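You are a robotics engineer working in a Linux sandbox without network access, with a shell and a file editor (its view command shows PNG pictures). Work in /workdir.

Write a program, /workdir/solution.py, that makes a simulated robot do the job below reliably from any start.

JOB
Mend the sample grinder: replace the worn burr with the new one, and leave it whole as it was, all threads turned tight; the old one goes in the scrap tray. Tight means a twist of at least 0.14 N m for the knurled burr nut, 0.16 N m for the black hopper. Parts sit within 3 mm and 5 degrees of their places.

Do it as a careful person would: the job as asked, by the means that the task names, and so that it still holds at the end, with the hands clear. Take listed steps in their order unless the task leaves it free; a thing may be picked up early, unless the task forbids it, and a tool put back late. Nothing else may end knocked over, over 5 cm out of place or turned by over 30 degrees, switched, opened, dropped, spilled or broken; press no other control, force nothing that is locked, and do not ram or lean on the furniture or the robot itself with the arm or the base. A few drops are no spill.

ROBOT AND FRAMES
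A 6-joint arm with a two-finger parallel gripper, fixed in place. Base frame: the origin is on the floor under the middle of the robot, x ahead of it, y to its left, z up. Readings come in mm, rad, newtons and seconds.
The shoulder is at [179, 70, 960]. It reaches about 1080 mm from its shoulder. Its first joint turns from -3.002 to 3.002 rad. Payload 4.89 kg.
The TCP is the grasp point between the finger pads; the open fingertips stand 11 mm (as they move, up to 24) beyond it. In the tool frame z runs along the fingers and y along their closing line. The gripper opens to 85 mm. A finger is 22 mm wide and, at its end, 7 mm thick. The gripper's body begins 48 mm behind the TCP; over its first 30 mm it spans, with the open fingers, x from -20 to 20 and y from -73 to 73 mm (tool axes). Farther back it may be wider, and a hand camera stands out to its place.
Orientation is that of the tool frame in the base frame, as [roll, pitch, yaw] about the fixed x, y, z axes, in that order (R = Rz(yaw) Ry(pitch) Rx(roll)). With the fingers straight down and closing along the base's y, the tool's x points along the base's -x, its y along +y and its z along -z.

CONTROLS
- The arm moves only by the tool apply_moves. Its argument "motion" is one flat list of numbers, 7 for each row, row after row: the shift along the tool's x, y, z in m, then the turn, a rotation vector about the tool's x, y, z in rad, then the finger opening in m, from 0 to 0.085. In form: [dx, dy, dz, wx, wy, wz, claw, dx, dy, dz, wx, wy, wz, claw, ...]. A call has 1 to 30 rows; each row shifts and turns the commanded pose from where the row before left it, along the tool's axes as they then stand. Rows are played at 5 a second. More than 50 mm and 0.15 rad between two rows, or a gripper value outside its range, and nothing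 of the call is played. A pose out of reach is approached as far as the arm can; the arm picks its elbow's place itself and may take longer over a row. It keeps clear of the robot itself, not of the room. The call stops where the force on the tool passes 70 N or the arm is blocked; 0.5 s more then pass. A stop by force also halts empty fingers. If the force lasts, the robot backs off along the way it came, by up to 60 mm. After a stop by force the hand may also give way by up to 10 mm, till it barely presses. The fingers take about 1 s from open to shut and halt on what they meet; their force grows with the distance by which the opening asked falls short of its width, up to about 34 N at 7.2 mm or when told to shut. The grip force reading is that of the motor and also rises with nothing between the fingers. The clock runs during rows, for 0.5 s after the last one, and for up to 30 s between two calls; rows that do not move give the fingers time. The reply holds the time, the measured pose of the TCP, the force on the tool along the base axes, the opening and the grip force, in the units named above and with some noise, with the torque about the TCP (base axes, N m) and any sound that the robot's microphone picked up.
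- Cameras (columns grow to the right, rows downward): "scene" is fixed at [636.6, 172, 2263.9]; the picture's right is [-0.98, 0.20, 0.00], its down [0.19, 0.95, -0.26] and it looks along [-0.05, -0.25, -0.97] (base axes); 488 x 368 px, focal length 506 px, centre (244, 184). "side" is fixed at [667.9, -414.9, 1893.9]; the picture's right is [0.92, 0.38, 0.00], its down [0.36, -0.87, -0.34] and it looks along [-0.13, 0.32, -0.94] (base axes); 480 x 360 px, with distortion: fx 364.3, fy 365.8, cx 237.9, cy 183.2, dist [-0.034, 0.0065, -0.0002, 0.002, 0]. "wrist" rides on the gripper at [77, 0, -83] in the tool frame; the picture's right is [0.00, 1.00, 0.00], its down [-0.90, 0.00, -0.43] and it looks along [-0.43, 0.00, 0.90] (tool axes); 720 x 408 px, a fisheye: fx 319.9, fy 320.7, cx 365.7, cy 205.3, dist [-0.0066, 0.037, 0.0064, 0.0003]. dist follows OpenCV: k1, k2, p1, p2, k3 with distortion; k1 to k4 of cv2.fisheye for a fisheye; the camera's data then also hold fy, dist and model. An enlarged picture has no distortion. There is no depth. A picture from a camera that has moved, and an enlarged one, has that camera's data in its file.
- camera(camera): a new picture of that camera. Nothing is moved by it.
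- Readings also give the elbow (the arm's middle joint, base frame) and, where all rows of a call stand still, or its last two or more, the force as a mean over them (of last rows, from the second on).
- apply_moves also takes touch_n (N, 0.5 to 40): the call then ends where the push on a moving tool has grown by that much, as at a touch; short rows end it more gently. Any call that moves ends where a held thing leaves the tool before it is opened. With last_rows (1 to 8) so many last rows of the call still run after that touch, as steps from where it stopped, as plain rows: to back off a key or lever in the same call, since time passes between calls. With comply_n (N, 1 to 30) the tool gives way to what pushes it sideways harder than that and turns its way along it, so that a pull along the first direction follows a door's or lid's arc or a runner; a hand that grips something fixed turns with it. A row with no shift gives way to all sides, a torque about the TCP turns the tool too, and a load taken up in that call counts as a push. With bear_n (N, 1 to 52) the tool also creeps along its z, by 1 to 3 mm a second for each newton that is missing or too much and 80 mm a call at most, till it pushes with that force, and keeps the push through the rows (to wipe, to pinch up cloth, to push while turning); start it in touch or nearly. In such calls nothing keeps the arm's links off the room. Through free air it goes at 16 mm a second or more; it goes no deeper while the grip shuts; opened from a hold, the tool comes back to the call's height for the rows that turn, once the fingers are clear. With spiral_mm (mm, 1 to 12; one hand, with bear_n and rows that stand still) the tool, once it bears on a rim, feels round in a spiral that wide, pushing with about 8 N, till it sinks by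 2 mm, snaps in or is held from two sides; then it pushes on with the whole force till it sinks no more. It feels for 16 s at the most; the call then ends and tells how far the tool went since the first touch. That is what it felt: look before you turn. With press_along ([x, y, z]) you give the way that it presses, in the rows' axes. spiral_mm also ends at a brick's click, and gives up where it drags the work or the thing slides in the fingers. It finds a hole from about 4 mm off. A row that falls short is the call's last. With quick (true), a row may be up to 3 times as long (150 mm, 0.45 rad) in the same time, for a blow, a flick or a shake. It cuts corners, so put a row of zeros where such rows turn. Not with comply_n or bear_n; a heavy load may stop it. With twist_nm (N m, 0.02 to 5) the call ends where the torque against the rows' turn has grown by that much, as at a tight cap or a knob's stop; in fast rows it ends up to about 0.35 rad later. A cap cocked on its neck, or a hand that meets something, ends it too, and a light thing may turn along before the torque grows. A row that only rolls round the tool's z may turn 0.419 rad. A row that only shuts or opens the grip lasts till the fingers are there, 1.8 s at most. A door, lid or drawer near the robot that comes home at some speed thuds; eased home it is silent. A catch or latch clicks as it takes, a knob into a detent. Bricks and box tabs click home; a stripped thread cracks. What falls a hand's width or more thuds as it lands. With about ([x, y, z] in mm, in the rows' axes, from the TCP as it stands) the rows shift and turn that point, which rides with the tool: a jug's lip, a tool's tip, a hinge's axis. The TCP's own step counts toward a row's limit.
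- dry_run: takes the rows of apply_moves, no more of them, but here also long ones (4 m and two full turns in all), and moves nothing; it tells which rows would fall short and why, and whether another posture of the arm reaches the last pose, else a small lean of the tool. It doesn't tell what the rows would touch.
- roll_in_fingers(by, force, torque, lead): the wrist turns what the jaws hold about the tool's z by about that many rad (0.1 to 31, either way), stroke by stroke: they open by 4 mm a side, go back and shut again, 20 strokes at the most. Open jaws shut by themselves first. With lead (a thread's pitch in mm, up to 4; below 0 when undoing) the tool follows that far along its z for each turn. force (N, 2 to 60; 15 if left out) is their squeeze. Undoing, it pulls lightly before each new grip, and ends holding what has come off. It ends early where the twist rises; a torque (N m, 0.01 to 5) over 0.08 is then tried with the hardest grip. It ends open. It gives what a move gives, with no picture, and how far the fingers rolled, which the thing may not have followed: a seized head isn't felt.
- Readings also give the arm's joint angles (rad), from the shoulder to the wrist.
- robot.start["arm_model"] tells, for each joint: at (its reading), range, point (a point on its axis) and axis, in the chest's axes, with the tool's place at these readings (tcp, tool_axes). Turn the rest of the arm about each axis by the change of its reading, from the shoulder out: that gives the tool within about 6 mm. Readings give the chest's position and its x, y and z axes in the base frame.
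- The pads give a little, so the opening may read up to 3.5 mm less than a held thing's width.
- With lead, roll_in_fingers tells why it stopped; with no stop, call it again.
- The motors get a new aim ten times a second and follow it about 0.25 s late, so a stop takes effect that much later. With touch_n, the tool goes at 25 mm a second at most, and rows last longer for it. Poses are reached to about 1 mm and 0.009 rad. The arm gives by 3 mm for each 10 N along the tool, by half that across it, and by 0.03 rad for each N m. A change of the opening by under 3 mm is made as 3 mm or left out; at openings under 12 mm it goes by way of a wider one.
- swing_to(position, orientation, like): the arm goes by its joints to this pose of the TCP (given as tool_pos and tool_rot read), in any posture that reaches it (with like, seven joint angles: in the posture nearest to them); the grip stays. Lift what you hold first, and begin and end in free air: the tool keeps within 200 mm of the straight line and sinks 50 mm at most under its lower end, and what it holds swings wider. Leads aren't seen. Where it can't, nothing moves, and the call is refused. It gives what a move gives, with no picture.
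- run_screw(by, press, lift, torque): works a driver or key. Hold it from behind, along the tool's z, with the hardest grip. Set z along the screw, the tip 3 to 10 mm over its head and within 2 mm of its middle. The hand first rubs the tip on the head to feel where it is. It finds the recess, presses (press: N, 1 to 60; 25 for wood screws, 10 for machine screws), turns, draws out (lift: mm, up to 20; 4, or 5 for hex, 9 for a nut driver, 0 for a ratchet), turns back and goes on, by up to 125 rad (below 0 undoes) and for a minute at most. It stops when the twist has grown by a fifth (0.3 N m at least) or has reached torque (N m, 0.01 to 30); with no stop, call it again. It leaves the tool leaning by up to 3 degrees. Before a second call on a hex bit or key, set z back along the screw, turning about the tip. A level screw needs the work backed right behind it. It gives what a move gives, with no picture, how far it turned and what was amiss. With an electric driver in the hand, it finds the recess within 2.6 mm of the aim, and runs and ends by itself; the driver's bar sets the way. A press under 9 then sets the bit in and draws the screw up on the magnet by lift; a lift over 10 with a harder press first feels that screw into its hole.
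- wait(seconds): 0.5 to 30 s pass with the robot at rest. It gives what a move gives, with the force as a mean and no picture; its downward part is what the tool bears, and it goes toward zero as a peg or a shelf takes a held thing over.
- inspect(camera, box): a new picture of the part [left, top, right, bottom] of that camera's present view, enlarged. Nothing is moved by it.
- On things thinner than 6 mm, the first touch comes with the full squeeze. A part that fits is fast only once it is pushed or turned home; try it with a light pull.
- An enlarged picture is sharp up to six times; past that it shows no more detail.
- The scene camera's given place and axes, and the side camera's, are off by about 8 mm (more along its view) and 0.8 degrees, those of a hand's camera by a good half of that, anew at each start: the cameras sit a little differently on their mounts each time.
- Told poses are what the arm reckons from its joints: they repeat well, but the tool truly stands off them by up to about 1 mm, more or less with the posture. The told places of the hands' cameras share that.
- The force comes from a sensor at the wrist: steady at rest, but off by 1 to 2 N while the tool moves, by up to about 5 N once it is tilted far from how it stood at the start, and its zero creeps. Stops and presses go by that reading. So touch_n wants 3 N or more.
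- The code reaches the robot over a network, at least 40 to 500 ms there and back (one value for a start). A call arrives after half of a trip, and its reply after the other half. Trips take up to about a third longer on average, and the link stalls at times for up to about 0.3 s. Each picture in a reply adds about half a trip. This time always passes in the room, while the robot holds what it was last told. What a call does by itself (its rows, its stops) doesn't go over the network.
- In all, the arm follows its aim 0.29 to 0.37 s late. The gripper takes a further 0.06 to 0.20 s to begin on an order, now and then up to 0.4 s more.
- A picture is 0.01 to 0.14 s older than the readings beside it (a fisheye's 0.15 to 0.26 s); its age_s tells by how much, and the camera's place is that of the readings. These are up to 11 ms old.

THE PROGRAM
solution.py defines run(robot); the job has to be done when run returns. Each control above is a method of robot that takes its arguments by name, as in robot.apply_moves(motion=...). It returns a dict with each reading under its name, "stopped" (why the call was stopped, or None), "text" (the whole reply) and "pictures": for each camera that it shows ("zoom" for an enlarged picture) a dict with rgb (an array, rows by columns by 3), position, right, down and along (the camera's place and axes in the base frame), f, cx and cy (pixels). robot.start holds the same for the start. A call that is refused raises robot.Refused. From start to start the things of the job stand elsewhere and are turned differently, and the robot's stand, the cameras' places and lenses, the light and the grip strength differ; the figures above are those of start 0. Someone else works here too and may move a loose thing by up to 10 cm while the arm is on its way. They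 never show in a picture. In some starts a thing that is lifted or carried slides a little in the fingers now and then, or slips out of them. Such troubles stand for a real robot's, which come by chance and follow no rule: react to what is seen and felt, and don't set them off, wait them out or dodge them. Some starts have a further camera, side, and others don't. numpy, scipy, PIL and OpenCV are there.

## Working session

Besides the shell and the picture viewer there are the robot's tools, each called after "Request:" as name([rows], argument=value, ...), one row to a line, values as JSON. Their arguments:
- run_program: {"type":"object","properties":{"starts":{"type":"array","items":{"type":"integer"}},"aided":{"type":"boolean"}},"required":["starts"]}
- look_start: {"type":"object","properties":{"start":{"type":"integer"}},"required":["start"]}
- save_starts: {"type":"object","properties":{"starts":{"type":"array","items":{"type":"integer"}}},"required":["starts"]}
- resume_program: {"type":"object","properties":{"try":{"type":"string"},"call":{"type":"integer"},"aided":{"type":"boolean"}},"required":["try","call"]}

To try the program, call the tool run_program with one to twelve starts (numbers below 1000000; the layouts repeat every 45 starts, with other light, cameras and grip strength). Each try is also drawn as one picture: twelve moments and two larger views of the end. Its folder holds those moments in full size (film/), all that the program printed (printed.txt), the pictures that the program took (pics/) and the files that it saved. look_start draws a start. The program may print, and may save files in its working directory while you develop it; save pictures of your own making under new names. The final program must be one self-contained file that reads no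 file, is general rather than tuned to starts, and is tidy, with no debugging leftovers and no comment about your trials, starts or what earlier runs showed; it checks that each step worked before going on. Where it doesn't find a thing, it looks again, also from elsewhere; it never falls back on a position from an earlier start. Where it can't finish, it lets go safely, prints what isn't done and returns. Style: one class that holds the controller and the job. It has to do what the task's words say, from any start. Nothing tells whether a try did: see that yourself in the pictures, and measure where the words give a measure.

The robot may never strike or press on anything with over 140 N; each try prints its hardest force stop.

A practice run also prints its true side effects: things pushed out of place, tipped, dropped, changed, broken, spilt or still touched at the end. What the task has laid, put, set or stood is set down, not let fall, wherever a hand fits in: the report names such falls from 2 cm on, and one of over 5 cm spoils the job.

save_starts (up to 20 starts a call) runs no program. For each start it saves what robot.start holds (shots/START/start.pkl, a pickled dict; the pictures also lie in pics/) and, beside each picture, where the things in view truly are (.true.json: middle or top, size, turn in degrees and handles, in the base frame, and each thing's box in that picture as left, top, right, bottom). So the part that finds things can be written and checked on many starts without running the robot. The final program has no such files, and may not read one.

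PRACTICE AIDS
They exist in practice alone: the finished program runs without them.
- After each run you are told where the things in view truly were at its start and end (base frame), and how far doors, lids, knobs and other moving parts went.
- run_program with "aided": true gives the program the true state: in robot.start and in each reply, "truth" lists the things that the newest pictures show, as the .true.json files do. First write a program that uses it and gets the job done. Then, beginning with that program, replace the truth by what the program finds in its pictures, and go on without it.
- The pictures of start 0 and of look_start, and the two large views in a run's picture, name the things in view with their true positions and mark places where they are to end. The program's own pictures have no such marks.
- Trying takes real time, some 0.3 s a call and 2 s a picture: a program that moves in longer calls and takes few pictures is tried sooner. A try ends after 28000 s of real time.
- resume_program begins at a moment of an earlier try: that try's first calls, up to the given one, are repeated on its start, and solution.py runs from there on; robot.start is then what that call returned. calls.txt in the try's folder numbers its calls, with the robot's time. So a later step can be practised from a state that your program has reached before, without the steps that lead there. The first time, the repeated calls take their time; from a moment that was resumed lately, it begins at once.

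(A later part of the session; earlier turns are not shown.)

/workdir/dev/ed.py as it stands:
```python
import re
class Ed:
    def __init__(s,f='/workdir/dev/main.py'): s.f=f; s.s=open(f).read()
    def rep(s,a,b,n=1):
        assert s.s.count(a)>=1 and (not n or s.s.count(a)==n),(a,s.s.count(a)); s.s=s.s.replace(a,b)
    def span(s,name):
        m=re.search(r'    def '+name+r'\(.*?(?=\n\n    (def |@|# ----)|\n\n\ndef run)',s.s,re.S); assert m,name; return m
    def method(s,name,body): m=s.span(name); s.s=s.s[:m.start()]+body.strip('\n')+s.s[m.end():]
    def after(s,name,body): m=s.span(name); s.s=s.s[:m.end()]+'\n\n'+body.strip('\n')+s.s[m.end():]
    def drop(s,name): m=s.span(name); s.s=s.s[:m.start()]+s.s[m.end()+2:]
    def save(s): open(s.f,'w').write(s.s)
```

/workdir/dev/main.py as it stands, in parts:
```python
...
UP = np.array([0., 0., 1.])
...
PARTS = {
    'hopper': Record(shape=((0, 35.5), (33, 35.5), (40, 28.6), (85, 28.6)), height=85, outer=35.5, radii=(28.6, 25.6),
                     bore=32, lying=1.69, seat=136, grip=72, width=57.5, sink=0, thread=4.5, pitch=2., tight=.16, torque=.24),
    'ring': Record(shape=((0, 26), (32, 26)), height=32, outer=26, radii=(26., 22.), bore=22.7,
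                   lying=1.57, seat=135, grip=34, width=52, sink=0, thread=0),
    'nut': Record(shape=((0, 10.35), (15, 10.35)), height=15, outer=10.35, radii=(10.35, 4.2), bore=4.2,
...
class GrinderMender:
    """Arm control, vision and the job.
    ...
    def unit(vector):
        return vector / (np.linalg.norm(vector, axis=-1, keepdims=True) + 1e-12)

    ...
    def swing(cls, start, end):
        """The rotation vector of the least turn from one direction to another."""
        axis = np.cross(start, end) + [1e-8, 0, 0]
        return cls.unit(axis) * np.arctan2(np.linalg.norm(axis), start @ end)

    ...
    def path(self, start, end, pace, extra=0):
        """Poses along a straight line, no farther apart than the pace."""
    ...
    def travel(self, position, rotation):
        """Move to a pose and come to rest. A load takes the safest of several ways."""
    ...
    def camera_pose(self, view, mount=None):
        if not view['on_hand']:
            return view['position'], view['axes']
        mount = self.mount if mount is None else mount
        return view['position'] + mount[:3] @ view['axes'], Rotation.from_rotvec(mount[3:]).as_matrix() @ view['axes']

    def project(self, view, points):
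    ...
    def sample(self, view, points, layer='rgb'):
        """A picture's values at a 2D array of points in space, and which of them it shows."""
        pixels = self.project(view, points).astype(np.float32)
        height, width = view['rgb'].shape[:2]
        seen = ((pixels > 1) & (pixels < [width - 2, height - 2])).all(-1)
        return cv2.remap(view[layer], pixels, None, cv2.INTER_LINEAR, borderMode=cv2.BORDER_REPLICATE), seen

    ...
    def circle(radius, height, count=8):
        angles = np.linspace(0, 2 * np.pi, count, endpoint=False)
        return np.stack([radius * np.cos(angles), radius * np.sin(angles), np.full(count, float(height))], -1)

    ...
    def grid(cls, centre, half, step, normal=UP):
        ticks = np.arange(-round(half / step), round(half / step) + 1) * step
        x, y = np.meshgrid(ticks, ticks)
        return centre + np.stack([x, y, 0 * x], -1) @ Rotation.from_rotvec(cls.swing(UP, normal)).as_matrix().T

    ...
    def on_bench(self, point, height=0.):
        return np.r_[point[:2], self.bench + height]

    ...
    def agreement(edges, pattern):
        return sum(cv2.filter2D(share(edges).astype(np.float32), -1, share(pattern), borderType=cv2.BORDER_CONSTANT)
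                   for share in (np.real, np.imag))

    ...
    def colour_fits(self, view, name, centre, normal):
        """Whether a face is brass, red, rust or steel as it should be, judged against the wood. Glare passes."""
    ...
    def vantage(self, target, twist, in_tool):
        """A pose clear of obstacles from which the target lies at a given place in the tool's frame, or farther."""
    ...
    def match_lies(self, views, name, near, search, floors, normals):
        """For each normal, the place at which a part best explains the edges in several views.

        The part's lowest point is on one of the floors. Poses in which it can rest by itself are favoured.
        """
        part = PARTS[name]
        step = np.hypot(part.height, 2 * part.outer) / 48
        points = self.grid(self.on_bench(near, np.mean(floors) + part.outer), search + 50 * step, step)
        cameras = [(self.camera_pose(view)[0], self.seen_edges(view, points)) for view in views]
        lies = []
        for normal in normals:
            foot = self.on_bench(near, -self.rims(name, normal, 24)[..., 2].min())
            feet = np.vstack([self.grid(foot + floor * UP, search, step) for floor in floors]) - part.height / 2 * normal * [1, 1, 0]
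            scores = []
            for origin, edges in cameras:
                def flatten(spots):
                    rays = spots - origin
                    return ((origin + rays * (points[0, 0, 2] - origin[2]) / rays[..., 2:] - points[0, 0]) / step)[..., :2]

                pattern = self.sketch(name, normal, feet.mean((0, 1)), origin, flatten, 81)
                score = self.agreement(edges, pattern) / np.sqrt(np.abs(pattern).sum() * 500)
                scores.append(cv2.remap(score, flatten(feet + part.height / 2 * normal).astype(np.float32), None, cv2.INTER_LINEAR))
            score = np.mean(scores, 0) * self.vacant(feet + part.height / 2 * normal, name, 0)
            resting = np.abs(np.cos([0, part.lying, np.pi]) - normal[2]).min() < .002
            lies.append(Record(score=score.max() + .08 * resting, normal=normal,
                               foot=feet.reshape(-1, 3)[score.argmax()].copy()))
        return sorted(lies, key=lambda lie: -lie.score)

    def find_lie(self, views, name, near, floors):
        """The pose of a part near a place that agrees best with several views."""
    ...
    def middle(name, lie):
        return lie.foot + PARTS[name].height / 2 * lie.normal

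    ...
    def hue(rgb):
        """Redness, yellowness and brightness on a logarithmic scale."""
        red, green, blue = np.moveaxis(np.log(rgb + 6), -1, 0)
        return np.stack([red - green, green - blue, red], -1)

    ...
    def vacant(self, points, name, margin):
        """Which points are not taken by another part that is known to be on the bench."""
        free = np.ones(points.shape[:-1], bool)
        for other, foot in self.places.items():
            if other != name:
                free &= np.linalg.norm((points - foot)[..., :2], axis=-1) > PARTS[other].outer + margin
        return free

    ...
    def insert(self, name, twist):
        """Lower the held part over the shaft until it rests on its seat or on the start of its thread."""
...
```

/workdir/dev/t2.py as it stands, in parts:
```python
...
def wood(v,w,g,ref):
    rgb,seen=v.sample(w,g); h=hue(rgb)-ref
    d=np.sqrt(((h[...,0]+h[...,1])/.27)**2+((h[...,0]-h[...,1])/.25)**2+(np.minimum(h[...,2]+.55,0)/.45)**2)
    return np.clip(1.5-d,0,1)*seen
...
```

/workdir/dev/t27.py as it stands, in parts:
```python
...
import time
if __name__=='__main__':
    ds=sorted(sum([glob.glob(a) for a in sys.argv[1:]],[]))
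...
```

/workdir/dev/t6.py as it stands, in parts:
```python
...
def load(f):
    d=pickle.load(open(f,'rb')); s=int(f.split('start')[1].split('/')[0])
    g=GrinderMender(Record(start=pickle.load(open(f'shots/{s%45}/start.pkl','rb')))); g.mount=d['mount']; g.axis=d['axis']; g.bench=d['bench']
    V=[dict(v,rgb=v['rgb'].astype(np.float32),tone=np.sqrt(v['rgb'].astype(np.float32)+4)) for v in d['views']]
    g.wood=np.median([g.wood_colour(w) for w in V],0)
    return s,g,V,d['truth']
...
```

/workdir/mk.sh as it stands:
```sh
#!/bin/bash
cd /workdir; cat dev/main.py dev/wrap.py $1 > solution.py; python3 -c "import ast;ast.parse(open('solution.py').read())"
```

Request:
resume_program(try="024_start99", call=63, aided=true)

```text
start 99: the program ran to its end; ended at 448 s after 107 calls; force stops 0; side effects: none; picture: runs/029_start99/film.png
truly, at the start (base frame, mm): sample grinder middle [783.0, -317.0, 999.0], turned -174.0 degrees; new burr middle [454.0, -386.0, 922.0], turned 140.0 degrees; red cutting ring middle [785.0, -339.0, 1061.0], turned -174.0 degrees; knurled burr nut middle [785.0, -339.0, 1084.0], turned -174.0 degrees; black hopper middle [785.0, -339.0, 1088.0], turned -174.0 degrees; scrap top [602.0, -249.0, 914.0], turned 150.0 degrees
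truly, at the end (base frame, mm): sample grinder middle [783.0, -317.0, 999.0], turned -174.0 degrees; new burr middle [454.0, -386.0, 922.0], turned 140.0 degrees; red cutting ring middle [785.0, -339.0, 1061.0], turned -174.0 degrees; knurled burr nut middle [785.0, -339.0, 1084.0], turned -174.0 degrees; black hopper middle [588.0, -413.0, 952.0], turned -14.0 degrees; worn burr middle [785.0, -339.0, 1065.0], turned -174.0 degrees; scrap top [602.0, -249.0, 914.0], turned 150.0 degrees; grinder leaflet middle [664.0, -606.0, 1043.0], turned -176.0 degrees; scrap tray middle [602.0, -249.0, 921.0], turned 150.0 degrees; top sink unit drawer middle [846.0, -372.0, 777.0], slid to 0.0 (shut 0.0, open 475.0)
truly, parts that move: top sink unit drawer slides from 0 (shut) to 475 (open) mm: 0 at the start, 0 to 0 on the way, 0 at the end; second sink unit drawer slides from 0 (shut) to 475 (open) mm: 0 at the start, 0 to 0 on the way, 0 at the end
99 hopper [779.0, -436.0, 944.0] 97
Setback: the fingers did not get hold of the hopper.
Setback: the fingers did not get hold of the hopper.
now [588.0, -413.0, 952.0] 0
```

Request:
resume_program(try="021_start63", call=152, aided=true)

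```text
start 63: the program ran to its end; ended at 469 s after 47 calls; force stops 0; side effects: none; picture: runs/030_start63/film.png
truly, at the start (base frame, mm): sample grinder middle [658.0, -250.0, 999.0], turned -179.0 degrees; new burr middle [654.0, -80.0, 922.0], turned -89.0 degrees; red cutting ring middle [658.0, -272.0, 1061.0], turned -179.0 degrees; knurled burr nut middle [658.0, -272.0, 1084.0], turned -179.0 degrees; black hopper middle [658.0, -272.0, 1088.0], turned -179.0 degrees; scrap top [811.0, -248.0, 914.0], turned 147.0 degrees
truly, at the end (base frame, mm): sample grinder middle [658.0, -250.0, 999.0], turned -179.0 degrees; new burr middle [608.0, -97.0, 922.0], turned -156.0 degrees; red cutting ring middle [766.0, -117.0, 926.0], turned -163.0 degrees; knurled burr nut middle [766.0, -392.0, 917.0], turned -6.0 degrees; black hopper middle [514.0, -141.0, 952.0], turned 6.0 degrees; worn burr middle [810.0, -252.0, 926.0], turned 66.0 degrees; scrap top [810.0, -253.0, 914.0], turned 144.0 degrees; scrap tray middle [810.0, -253.0, 921.0], turned 144.0 degrees; top sink unit drawer middle [846.0, -272.0, 777.0], slid to 0.0 (shut 0.0, open 475.0)
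truly, parts that move: top sink unit drawer slides from 0 (shut) to 475 (open) mm: 0 at the start, 0 to 0 on the way, 0 at the end; second sink unit drawer slides from 0 (shut) to 475 (open) mm: 0 at the start, 0 to 0 on the way, 0 at the end
63 new burr [830.0, -286.0, 928.0] 110
now [608.0, -97.0, 922.0] 0
```

```bash
cd /workdir; for r in 028_start21 029_start99 030_start63; do echo $r; grep -v " m " runs/$r/log.txt | cut -c1-150; done
```

```text
028_start21
   2  667.0 > clear_hand
   4  671.1 > wide_survey
  12  691.9    . tray (1.041)
  12  691.9 > find_loose new burr
  23  722.3    lie new burr score 0.37 c=(622.9 -227.1 925.1) n=(0.84 -0.42 -0.34) tilt 110 err (0.9 0.9 1.1) truetilt 110 yaw 60.0
  31  751.5    lie new burr score 0.39 c=(622.9 -228.0 925.2) n=(0.80 -0.49 -0.34) tilt 110 err (0.9 0.0 1.2) truetilt 110 yaw 60.0
  31  751.5 > changes new burr
  49  816.6    lie new burr score 0.25 c=(898.5 -148.2 931.1) n=(-0.17 0.92 -0.34) tilt 110 err (276.5 79.8 7.1) truetilt 110 yaw 60.0
  59  855.0    lie new burr score 0.29 c=(832.4 -162.6 929.1) n=(0.09 -0.94 -0.34) tilt 110 err (210.4 65.4 5.1) truetilt 110 yaw 60.0
  70  893.6    lie new burr score 0.29 c=(828.9 -209.8 925.1) n=(0.09 0.94 -0.34) tilt 110 err (206.9 18.2 1.1) truetilt 110 yaw 60.0
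  81  933.3    lie new burr score 0.28 c=(908.0 -198.7 925.2) n=(0.00 0.94 -0.34) tilt 110 err (286.0 29.3 1.2) truetilt 110 yaw 60.0
  81  933.3 > wide_survey
 101  998.9    lie new burr score 0.33 c=(764.3 -306.0 925.2) n=(-0.49 0.80 -0.34) tilt 110 err (142.3 -78.0 1.2) truetilt 110 yaw 60.0
 113 1040.5    lie new burr score 0.55 c=(622.4 -227.9 925.2) n=(0.80 -0.49 -0.34) tilt 110 err (0.4 0.1 1.2) truetilt 110 yaw 60.0
 121 1071.3    lie new burr score 0.48 c=(622.4 -227.9 925.2) n=(0.80 -0.49 -0.34) tilt 110 err (0.4 0.1 1.2) truetilt 110 yaw 60.0
 121 1071.3 > turn_over new burr
 126 1111.8 > lay_down
 129 1125.7    ~ {'touch_n': 4.0} stopped in row 13: touch p (458.9 -165.0 934.5) F (-2.2 -1.3 -0.7) op 34.4
 143 1157.2    lie new burr score 0.46 c=(435.0 -181.9 925.2) n=(-0.80 -0.49 -0.34) tilt 110 err (-0.0 1.1 1.2) truetilt 110 yaw -58.0
 151 1188.1    lie new burr score 0.51 c=(435.0 -182.7 925.2) n=(-0.80 -0.49 -0.34) tilt 110 err (-0.0 0.3 1.2) truetilt 110 yaw -58.0
 151 1188.1 > turn_over new burr
 155 1222.3 > lay_down
 157 1230.2    ~ {'touch_n': 4.0} stopped in row 13: touch p (459.0 -164.7 932.8) F (-2.5 -1.1 -2.6) op 34.0
 171 1261.7    lie new burr score 0.74 c=(451.3 -170.5 922.3) n=(0.00 0.00 1.00) tilt 0 err (0.3 0.5 0.3) truetilt 0 yaw -54.0
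 171 1261.7 > clear_hand
029_start99
   2  130.9 > clear_hand
   4  134.8 > wide_survey
  13  157.9    . tray (1.117)
  13  157.9 > find_loose hopper
  26  187.0    lie hopper score 0.56 c=(776.7 -433.7 944.1) n=(0.99 -0.09 -0.12) tilt 97 err (-2.3 2.3 0.1) truetilt 97 yaw -105.0
  26  187.0 > turn_over hopper
  32  224.1 ! turn_over InterruptedError('the fingers did not get hold of the hopper')
  32  224.1 ! find_loose InterruptedError('the fingers did not get hold of the hopper')
  32  224.1 > clear_hand
  34  230.2 > find_loose hopper
  47  253.2    lie hopper score 0.58 c=(774.4 -438.3 944.2) n=(0.99 0.00 -0.12) tilt 97 err (-1.6 -0.3 0.2) truetilt 97 yaw -102.0
  47  253.2 > turn_over hopper
  52  285.6 ! turn_over InterruptedError('the fingers did not get hold of the hopper')
  52  285.6 ! find_loose InterruptedError('the fingers did not get hold of the hopper')
  52  285.6 > clear_hand
  54  290.2 > find_loose hopper
  67  315.9    lie hopper score 0.66 c=(776.7 -456.8 944.1) n=(0.99 0.09 -0.12) tilt 97 err (-0.3 -1.8 0.1) truetilt 97 yaw 175.0
  67  315.9 > turn_over hopper
  67  315.9 > shove hopper
  84  373.4    lie hopper score 0.61 c=(677.9 -472.8 944.2) n=(0.96 0.26 -0.12) tilt 97 err (-1.1 0.2 1.2) truetilt 97 yaw 136.0
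  84  373.4 > turn_over hopper
  89  398.4 > lay_down
  91  406.4    ~ {'touch_n': 4.0} stopped in row 15: touch p (602.8 -420.0 977.8) F (1.0 0.2 0.2) op 56.4
 105  437.7    lie hopper score 0.93 c=(588.2 -413.6 952.6) n=(0.00 0.00 1.00) tilt 0 err (0.2 -0.6 0.6) truetilt 0 yaw -14.0
 105  437.7 > clear_hand
030_start63
   2  335.4 > clear_hand
   4  338.7 > wide_survey
  12  357.2    . tray (1.003)
  12  357.2 > find_loose new burr
  24  385.7    lie new burr score 0.60 c=(830.0 -287.7 927.4) n=(0.80 -0.49 -0.34) tilt 110 err (0.0 -1.7 -0.6) truetilt 110 yaw -133.0
  24  385.7 > turn_over new burr
  25  402.5    ~ {} out of reach, approached as far as the arm can: row 7 (row 7: joint 6 at its end (1 is at the shoulder); short by 6.0 mm and 0.07 
  28  410.2 > lay_down
  31  423.2    ~ {'touch_n': 4.0} stopped in row 13: touch p (621.2 -89.2 939.4) F (-0.4 2.1 2.1) op 34.1
  45  452.2    lie new burr score 0.75 c=(608.3 -98.4 922.5) n=(0.00 0.00 1.00) tilt 0 err (0.3 -1.4 0.5) truetilt 0 yaw -156.0
  45  452.2 > clear_hand
```

```bash
cd /workdir && cat > dev/t28.py <<'E'
import pickle,sys,glob,numpy as np,cv2
from PIL import Image
sys.path.insert(0,'dev'); import main
rows=[]
for f in sys.argv[1:]:
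    d=pickle.load(open(f,'rb')); ims=[]
    g=main.GrinderMender.__new__(main.GrinderMender); g.mount=d['mount']; g.bench=d['bench']; g.places={}
    P=main.PARTS[d['name']]; l=d['lie']; c=l['foot']+P.height/2*l['normal']
    for v in d['views']:
        w=dict(v,rgb=v['rgb'].astype(np.float32),tone=np.sqrt(v['rgb'].astype(np.float32)+4))
        sc=g.match_lies([w],d['name'],c,1.5,[0],[l['normal']])[0].score
        p=g.project(v,c); o,_=g.camera_pose(v); r=int(v['f']*(np.hypot(P.outer,P.height/2)+8)/np.linalg.norm(c-o))
        im=cv2.resize(cv2.getRectSubPix(v['rgb'],(2*r,2*r),(float(p[0]),float(p[1]))),(170,170),interpolation=cv2.INTER_AREA)
        cv2.putText(im,f'{sc:.2f} d{np.linalg.norm(c-o):.0f}',(2,14),0,.5,(0,0,255),1); ims.append(im)
    rows.append(np.hstack((ims+[0*ims[0]]*8)[:8]))
Image.fromarray(np.vstack(rows)).save('m.png')
E
python3 dev/t28.py runs/028_start21/lie00{31,59}.pkl runs/028_start21/lie0{101,121,151}.pkl runs/030_start63/lie0024.pkl
```

```text
(no output)
```

View /workdir/m.png

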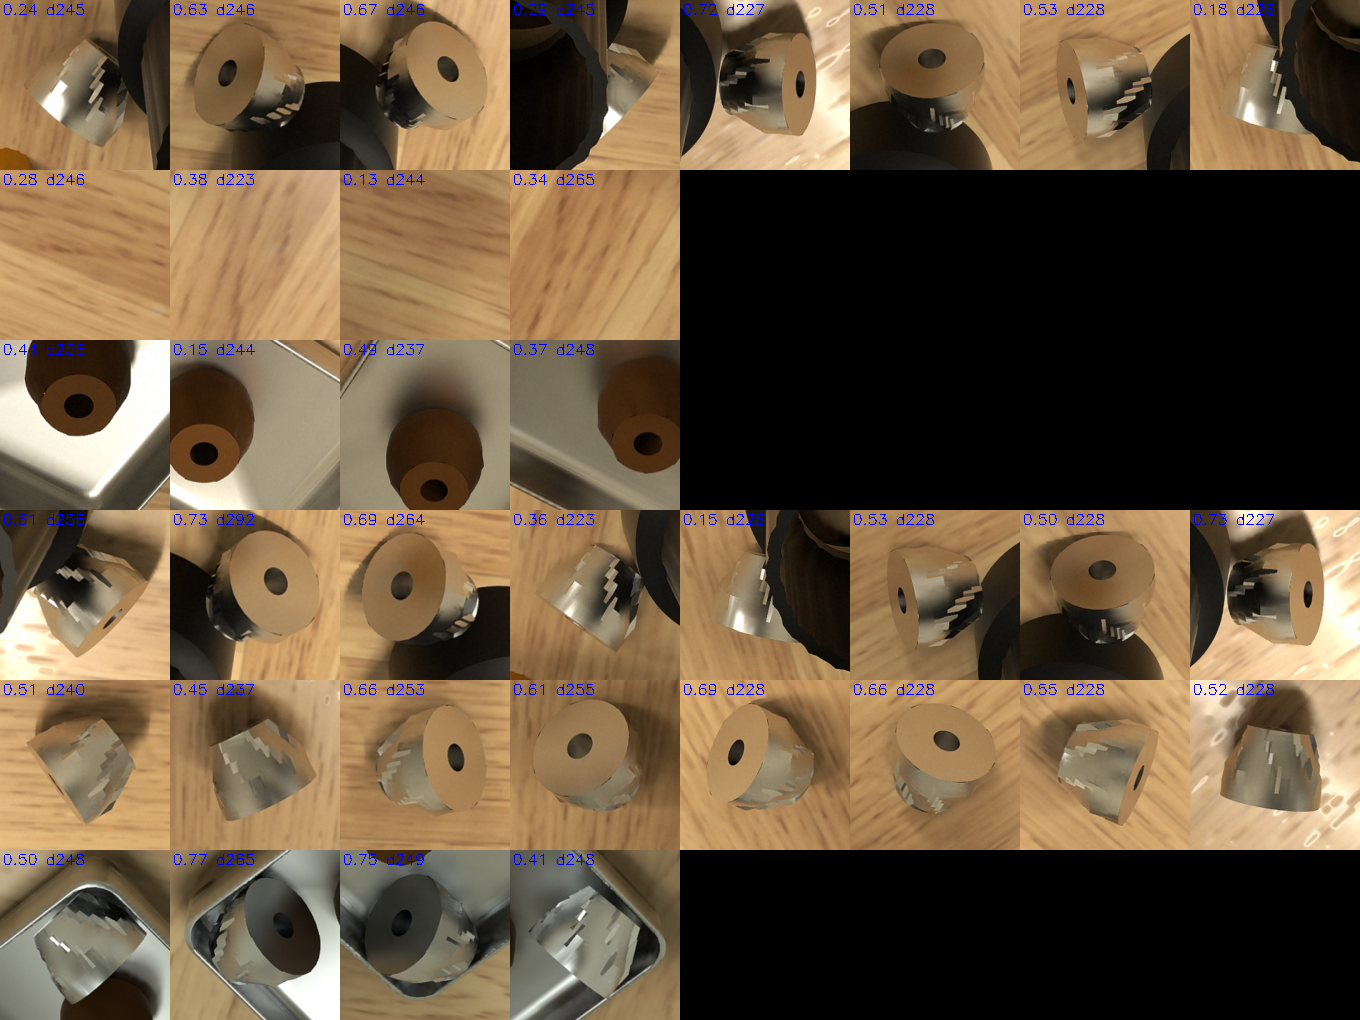

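```bash
cd /workdir && cat > dev/t29.py <<'E'
import pickle,sys,glob,numpy as np,time,re,types
from multiprocessing import Pool
src=open('dev/main.py').read()
A="score = np.mean(scores, 0) *"
B="scores.append(cv2.remap(score,"
V={'mean':src,
 'trim':src.replace(A,"score = np.sort(scores, 0)[len(views) // 4:].mean(0) *"),
 'slack':src.replace(B,"scores.append(cv2.remap(cv2.dilate(score, np.ones((3, 3))),"),
 'both':src.replace(B,"scores.append(cv2.remap(cv2.dilate(score, np.ones((3, 3))),").replace(A,"score = np.sort(scores, 0)[len(views) // 4:].mean(0) *")}
M={}
for k,s in V.items():
    m=types.ModuleType(k); exec(s,m.__dict__); M[k]=m
def one(f):
    d=pickle.load(open(f,'rb')); out=[]
    if not d['truth']: return None
    if d['lie']['score']>.62 and hash(f)%5: return None
    views=[dict(v,rgb=v['rgb'].astype(np.float32),tone=np.sqrt(v['rgb'].astype(np.float32)+4)) for v in d['views']]
    for k,main in M.items():
        g=main.GrinderMender.__new__(main.GrinderMender); g.mount=d['mount']; g.axis=d['axis']; g.bench=d['bench']; g.wood=d["wood"]; g.places={}
        lie=g.find_lie(views,d['name'],d['near'],d['floors']); t=d['truth']
        tilt=np.degrees(np.arccos(lie.normal[2]))
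        out.append((lie.score,np.linalg.norm(g.middle(d['name'],lie)-t['centre']),min(abs(tilt-t['tilt']),abs(180-tilt-t['tilt']) if d['name']=='nut' else 999)))
    return f[5:],d['name'],len(views),out
if __name__=='__main__':
    fs=sorted(sum([glob.glob(a) for a in sys.argv[1:]],[])); print(len(fs))
    with Pool(2) as p: res=[r for r in p.map(one,fs,1) if r]
    pickle.dump(res,open('/tmp/t29.pkl','wb'))
    for name in ('new burr','worn burr','nut','ring','hopper'):
        for i,k in enumerate(V):
            rs=[r[3][i] for r in res if r[1]==name]
            tr=sorted(s for s,e,t in rs if e<6 and t<20); fa=sorted((s for s,e,t in rs if not(e<6 and t<20)),reverse=True)
            print(f'{name:9s} {k:6s} true',len(tr),np.round(tr[:7],2),'false',len(fa),np.round(fa[:7],2),'err',np.round(np.mean([e for s,e,t in rs if e<6] or [0]),2))
E
ls runs/02[1-9]*/lie*.pkl runs/030*/lie*.pkl | wc -l; time python3 dev/t29.py 'runs/02[1-9]*/lie*.pkl' 'runs/030*/lie*.pkl'
```

```text
130
130
Still running in the background as job /tmp/bash_jobs.1000/d773d6d8808b (pid 23194).
```

```bash
cat /tmp/bash_jobs.1000/d773d6d8808b/std*
```

```text
real	26m15.834s
user	50m19.203s
sys	1m0.329s
130
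130
new burr  mean   true 9 [0.37 0.39 0.46 0.48 0.51 0.55 0.55] false 9 [0.99 0.98 0.98 0.98 0.96 0.29 0.29] err 1.21
new burr  trim   true 9 [0.47 0.49 0.5  0.54 0.57 0.59 0.63] false 9 [1.03 1.02 1.02 1.02 1.   0.35 0.34] err 1.18
new burr  slack  true 9 [0.43 0.45 0.5  0.52 0.54 0.58 0.59] false 9 [1.   1.   1.   1.   0.99 0.31 0.3 ] err 1.23
new burr  both   true 9 [0.5  0.53 0.54 0.58 0.61 0.62 0.66] false 9 [1.05 1.04 1.04 1.04 1.02 0.36 0.36] err 1.25
worn burr mean   true 0 [] false 6 [0.36 0.35 0.34 0.33 0.32 0.29] err 0.0
worn burr trim   true 0 [] false 6 [0.4  0.4  0.38 0.36 0.35 0.34] err 0.0
worn burr slack  true 0 [] false 6 [0.37 0.37 0.35 0.35 0.34 0.32] err 0.0
worn burr both   true 0 [] false 6 [0.42 0.41 0.4  0.38 0.38 0.36] err 0.0
nut       mean   true 7 [0.74 0.78 0.89 0.94 0.96 0.98 0.99] false 6 [0.76 0.4  0.39 0.37 0.36 0.35] err 0.93
nut       trim   true 7 [0.77 0.82 0.92 0.97 0.99 1.01 1.01] false 6 [0.81 0.47 0.47 0.45 0.44 0.4 ] err 0.96
nut       slack  true 7 [0.78 0.83 0.96 0.98 0.99 1.01 1.01] false 6 [0.82 0.43 0.42 0.38 0.38 0.38] err 0.93
nut       both   true 7 [0.82 0.87 0.99 1.   1.01 1.02 1.03] false 6 [0.85 0.5  0.49 0.47 0.46 0.4 ] err 1.03
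ring      mean   true 7 [0.57 0.59 0.6  0.6  0.6  0.61 1.06] false 2 [0. 0.] err 1.89
ring      trim   true 7 [0.64 0.65 0.65 0.66 0.66 0.67 1.07] false 2 [0. 0.] err 1.72
ring      slack  true 7 [0.6  0.62 0.63 0.63 0.63 0.64 1.07] false 2 [0.75 0.75] err 1.98
ring      both   true 7 [0.67 0.68 0.68 0.69 0.69 0.7  1.08] false 2 [0. 0.] err 1.42
hopper    mean   true 15 [0.46 0.5  0.55 0.55 0.55 0.55 0.55] false 8 [0.47 0.4  0.39 0.39 0.38 0.37 0.35] err 2.71
hopper    trim   true 13 [0.61 0.62 0.62 0.62 0.62 0.63 0.63] false 10 [0.55 0.53 0.5  0.5  0.47 0.47 0.43] err 3.22
hopper    slack  true 15 [0.5  0.53 0.56 0.56 0.56 0.56 0.57] false 8 [0.48 0.44 0.41 0.41 0.39 0.38 0.38] err 2.7
hopper    both   true 13 [0.63 0.64 0.64 0.64 0.64 0.64 0.65] false 10 [0.56 0.56 0.55 0.53 0.5  0.48 0.48] err 2.65
```

```bash
cd /workdir && python3 - <<'E'
import pickle,numpy as np
for f,name,n,out in pickle.load(open('/tmp/t29.pkl','rb')):
    if any(s>.45 and not(e<6 and t<20) for s,e,t in out[:3:2]) and name!='new burr': 
        d=pickle.load(open('runs/'+f,'rb')); print(f,name,n,[tuple(np.round(o,2)) for o in np.array(out)[[0,2]].tolist()],d['truth']['centre'],d['truth']['tilt'],np.round(d['near']),d['floors'])
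E
```

```text
024_start101/lie0336.pkl ring 4 [(np.float64(0.0), np.float64(202.25), np.float64(0.0)), (np.float64(0.75), np.float64(203.06), np.float64(0.0))] [681.0, -124.0, 926.0] 0 [ 768. -252.  910.] range(132, 183, 3)
024_start101/lie0378.pkl ring 4 [(np.float64(0.0), np.float64(201.39), np.float64(0.0)), (np.float64(0.75), np.float64(203.0), np.float64(0.0))] [681.0, -124.0, 926.0] 0 [ 768. -252.  910.] range(132, 183, 3)
024_start96/lie0232.pkl nut 4 [(np.float64(0.76), np.float64(303.14), np.float64(90.0)), (np.float64(0.82), np.float64(303.14), np.float64(90.0))] [774.0, -349.0, 920.0] 90 [642. -71. 910.] range(0, 11, 2)
024_start98/lie0302.pkl hopper 4 [(np.float64(0.47), np.float64(21.75), np.float64(96.0)), (np.float64(0.48), np.float64(21.75), np.float64(96.0))] [722.0, -325.0, 944.0] 96 [ 694. -405.  910.] range(0, 11, 2)
```

```bash
cd /workdir && python3 - <<'E'
import re
s=open('dev/main.py').read()
s=s.replace("""                score = self.agreement(edges, pattern) / np.sqrt(np.abs(pattern).sum() * 500)
                scores.append(cv2.remap(score, flatten(feet + part.height / 2 * normal).astype(np.float32), None, cv2.INTER_LINEAR))
            score = np.mean(scores, 0) * self.vacant(feet + part.height / 2 * normal, name, 0)
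""","""                score = cv2.dilate(self.agreement(edges, pattern), np.ones((3, 3))) / np.sqrt(np.abs(pattern).sum() * 500)
                scores.append(cv2.remap(score, flatten(middles).astype(np.float32), None, cv2.INTER_LINEAR))
            score = np.mean(scores, 0) * self.vacant(middles, name, 0)
""").replace("""            feet = np.vstack([self.grid(foot + floor * UP, search, step) for floor in floors]) - part.height / 2 * normal * [1, 1, 0]
""","""            middles = np.vstack([self.grid(foot + (floor + part.height / 2 * normal[2]) * UP, search, step) for floor in floors])
            feet = middles - part.height / 2 * normal
""")
open('dev/main.py','w').write(s)
E
cat > dev/t30.py <<'E'
import pickle,sys,glob,numpy as np,cv2
from PIL import Image
sys.path.insert(0,'dev'); import main
from scipy.spatial.transform import Rotation
ims=[]
for f in sys.argv[1:]:
    d=pickle.load(open(f,'rb'))
    g=main.GrinderMender.__new__(main.GrinderMender); g.mount=d['mount']; g.axis=d['axis']; g.bench=d['bench']; g.wood=d["wood"]; g.places={}
    views=[dict(v,rgb=v['rgb'].astype(np.float32),tone=np.sqrt(v['rgb'].astype(np.float32)+4)) for v in d['views']]
    lie=g.find_lie(views,d['name'],d['near'],d['floors']); print(f,lie.score,lie.foot-d['axis'],lie.normal.round(2))
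    row=[]
    for v in views:
        toward=g.unit(g.camera_pose(v)[0]-g.middle('ring',lie)); end=lie.foot+(toward@lie.normal>0)*32*lie.normal
        ring=end+Rotation.from_rotvec(g.swing(main.UP,lie.normal)).apply(g.circle(24,0,24)); rgb=g.sample(v,ring[None])[0][0]
        r,y,_=(g.hue(rgb)-g.wood).T; print('  ',np.percentile(r-y,[30,50,70]).round(2),np.median(rgb,0),np.median(rgb[:,:2]))
        im=v['rgb'].astype(np.uint8).copy()
        for p in g.project(v,ring): cv2.circle(im,tuple(int(x) for x in p),3,(0,255,0),-1)
        row.append(cv2.resize(im,(300,260)))
    ims.append(np.hstack(row))
Image.fromarray(np.vstack(ims)).save('m.png')
E
python3 dev/t30.py runs/024_start101/lie0336.pkl runs/027_start66/lie0024.pkl
```

```text
runs/024_start101/lie0336.pkl 0.7502725887298584 [ -2.54405625  -1.27202813 132.00000026] [0. 0. 1.]
   [0.01 0.03 0.03] [215.9502  209.64258 184.39941] 212.80762
   [0.02 0.03 0.04] [195.62305 192.18555 170.00879] 194.12305
   [0.04 0.05 0.12] [251.32178 249.37158 205.35205] 250.98193
   [0.04 0.08 0.12] [251.82812 251.25244 239.13574] 251.82812
runs/027_start66/lie0024.pkl 0.6010468173027038 [197.27156541  16.64405625  26.        ] [0.87 0.5  0.  ]
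   [0.56 0.67 0.78] [71.004395 25.398438 15.124023] 37.197754
   [0.53 0.64 0.91] [64.30078  29.073242 15.825195] 37.166016
   [0.16 0.32 0.45] [141.00586   77.45117   51.359375] 101.1084
   [0.19 0.29 0.61] [128.79053   49.25      29.500977] 88.836914
```

View /workdir/m.png

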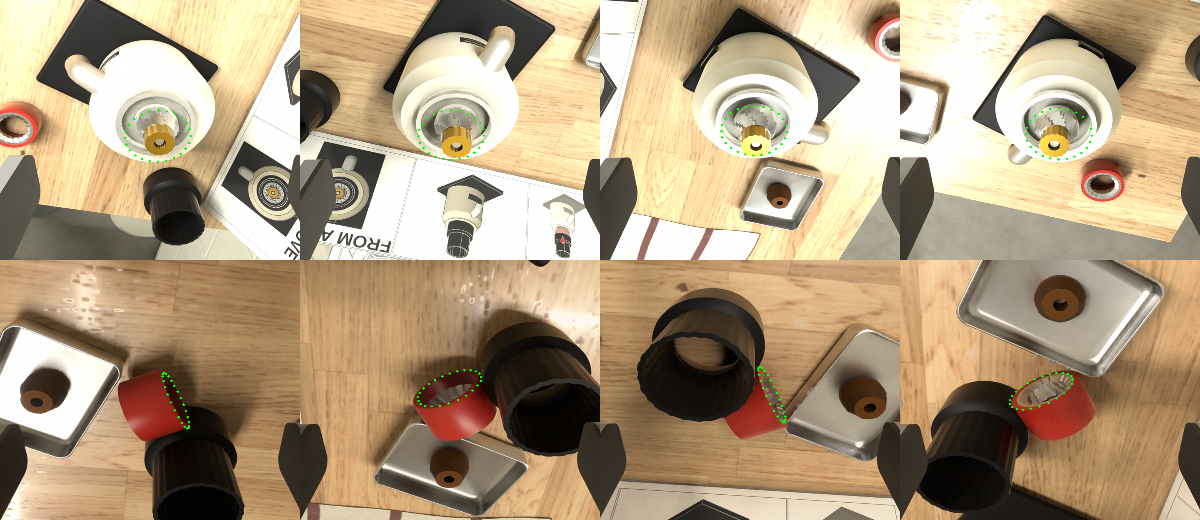

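```bash
cd /workdir && cat > /tmp/p4.py <<'E'
import sys; sys.path.insert(0,'dev')
from ed import Ed
e=Ed()
e.rep('''    def colour_fits(self, view, name, centre, normal):
        """Whether a face is brass, red, rust or steel as it should be, judged against the wood. Glare passes."""''',
'''    def colour_fits(self, view, name, centre, normal, glare_passes=True):
        """Whether a face is brass, red, rust or steel as it should be, judged against the wood."""''')
e.rep("""        if np.median(rgb[:, :2]) > 250:
            return True""","""        if np.median(rgb[:, :2]) > 250:
            return glare_passes""")
e.rep("self.colour_fits(view, 'ring', end, lie.normal)","self.colour_fits(view, 'ring', end, lie.normal, glare_passes=False)")
e.rep("""        for twists, offset, least in (((-2.35, -.8, .8, 2.35), -60, .55), ((-2.8, -1.5, 0., 1.5), -25, .44)):
            middle = self.on_bench(near, np.mean(floors) + part.outer)
            for twist in sorted(twists, reverse=bool(self.twist() > 0)):
                self.travel(*self.vantage(middle, twist, (offset, 0, 100 + part.outer)))
""","""        for twists, offset, least in (((-2.35, -.8, .8, 2.35), -60, part.likeness + .12),
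                                      ((-2.8, -1.5, 0., 1.5), -25, part.likeness)):
            middle = self.on_bench(near, np.mean(floors) + part.outer)
            for twist in sorted(twists, reverse=bool(self.twist() > 0)):
                self.travel(*self.vantage(middle, twist + .2 * (self.retries % 3), (offset, 0, 100 + part.outer)))
""")
e.rep("if not .36 < lie.score < least:","if not part.likeness - .06 < lie.score < least:")
e.rep("raise RuntimeError(f'the {name} was not found on the bench')","raise InterruptedError(f'the {name} was not found on the bench')")
a=e.s.index("# shape: heights"); b=e.s.index("SHAFT_TIP =")
e.s=e.s[:a]+'''# shape: heights and radii of the outside; radii: edges of the face; bore: inner radius of the underside;
# lying: tilt when on its side; likeness: least match of its outline with pictures of it;
# seat: foot over the bench when assembled; grip: TCP over the foot; width: between the fingers;
# sink: how much deeper it can be gripped on the bench than in the grinder's neck;
# thread: length that is screwed; tight, torque: least and aimed twist.
BURR = dict(shape=((0, 16.5), (9.5, 16.5), (24, 11.45)), height=24, outer=16.5, radii=(11.45, 4.35), bore=4.35,
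            lying=1.92, likeness=.42, seat=143, grip=27.5, width=33, sink=2.5, thread=0)
PARTS = {
    'hopper': Record(shape=((0, 35.5), (33, 35.5), (40, 28.6), (85, 28.6)), height=85, outer=35.5, radii=(28.6, 25.6),
                     bore=32, lying=1.69, likeness=.49, seat=136, grip=72, width=57.5, sink=0,
                     thread=4.5, pitch=2., tight=.16, torque=.24),
    'ring': Record(shape=((0, 26), (32, 26)), height=32, outer=26, radii=(26., 22.), bore=22.7,
                   lying=1.57, likeness=.46, seat=135, grip=34, width=52, sink=0, thread=0),
    'nut': Record(shape=((0, 10.35), (15, 10.35)), height=15, outer=10.35, radii=(10.35, 4.2), bore=4.2,
                  lying=1.57, likeness=.52, seat=167, grip=26, width=20.4, sink=0,
                  thread=7.3, pitch=1.25, tight=.14, torque=.22),
    'worn burr': Record(**BURR),
    'new burr': Record(**BURR),
    'neck': Record(height=11.7, radii=(27.1,), seat=135),
}
'''+e.s[b:]
e.save()
E
python3 /tmp/p4.py; python3 dev/t30.py runs/024_start101/lie0336.pkl runs/027_start66/lie0024.pkl | grep runs; cp dev/main.py dev/main_v6.py; ./mk.sh
```

```text
runs/024_start101/lie0336.pkl 0.0 [ -2.54405625  -1.27202813 132.00000027] [0. 0. 1.]
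runs/027_start66/lie0024.pkl 0.6010468173027038 [197.27156541  16.64405625  26.        ] [0.87 0.5  0.  ]
```

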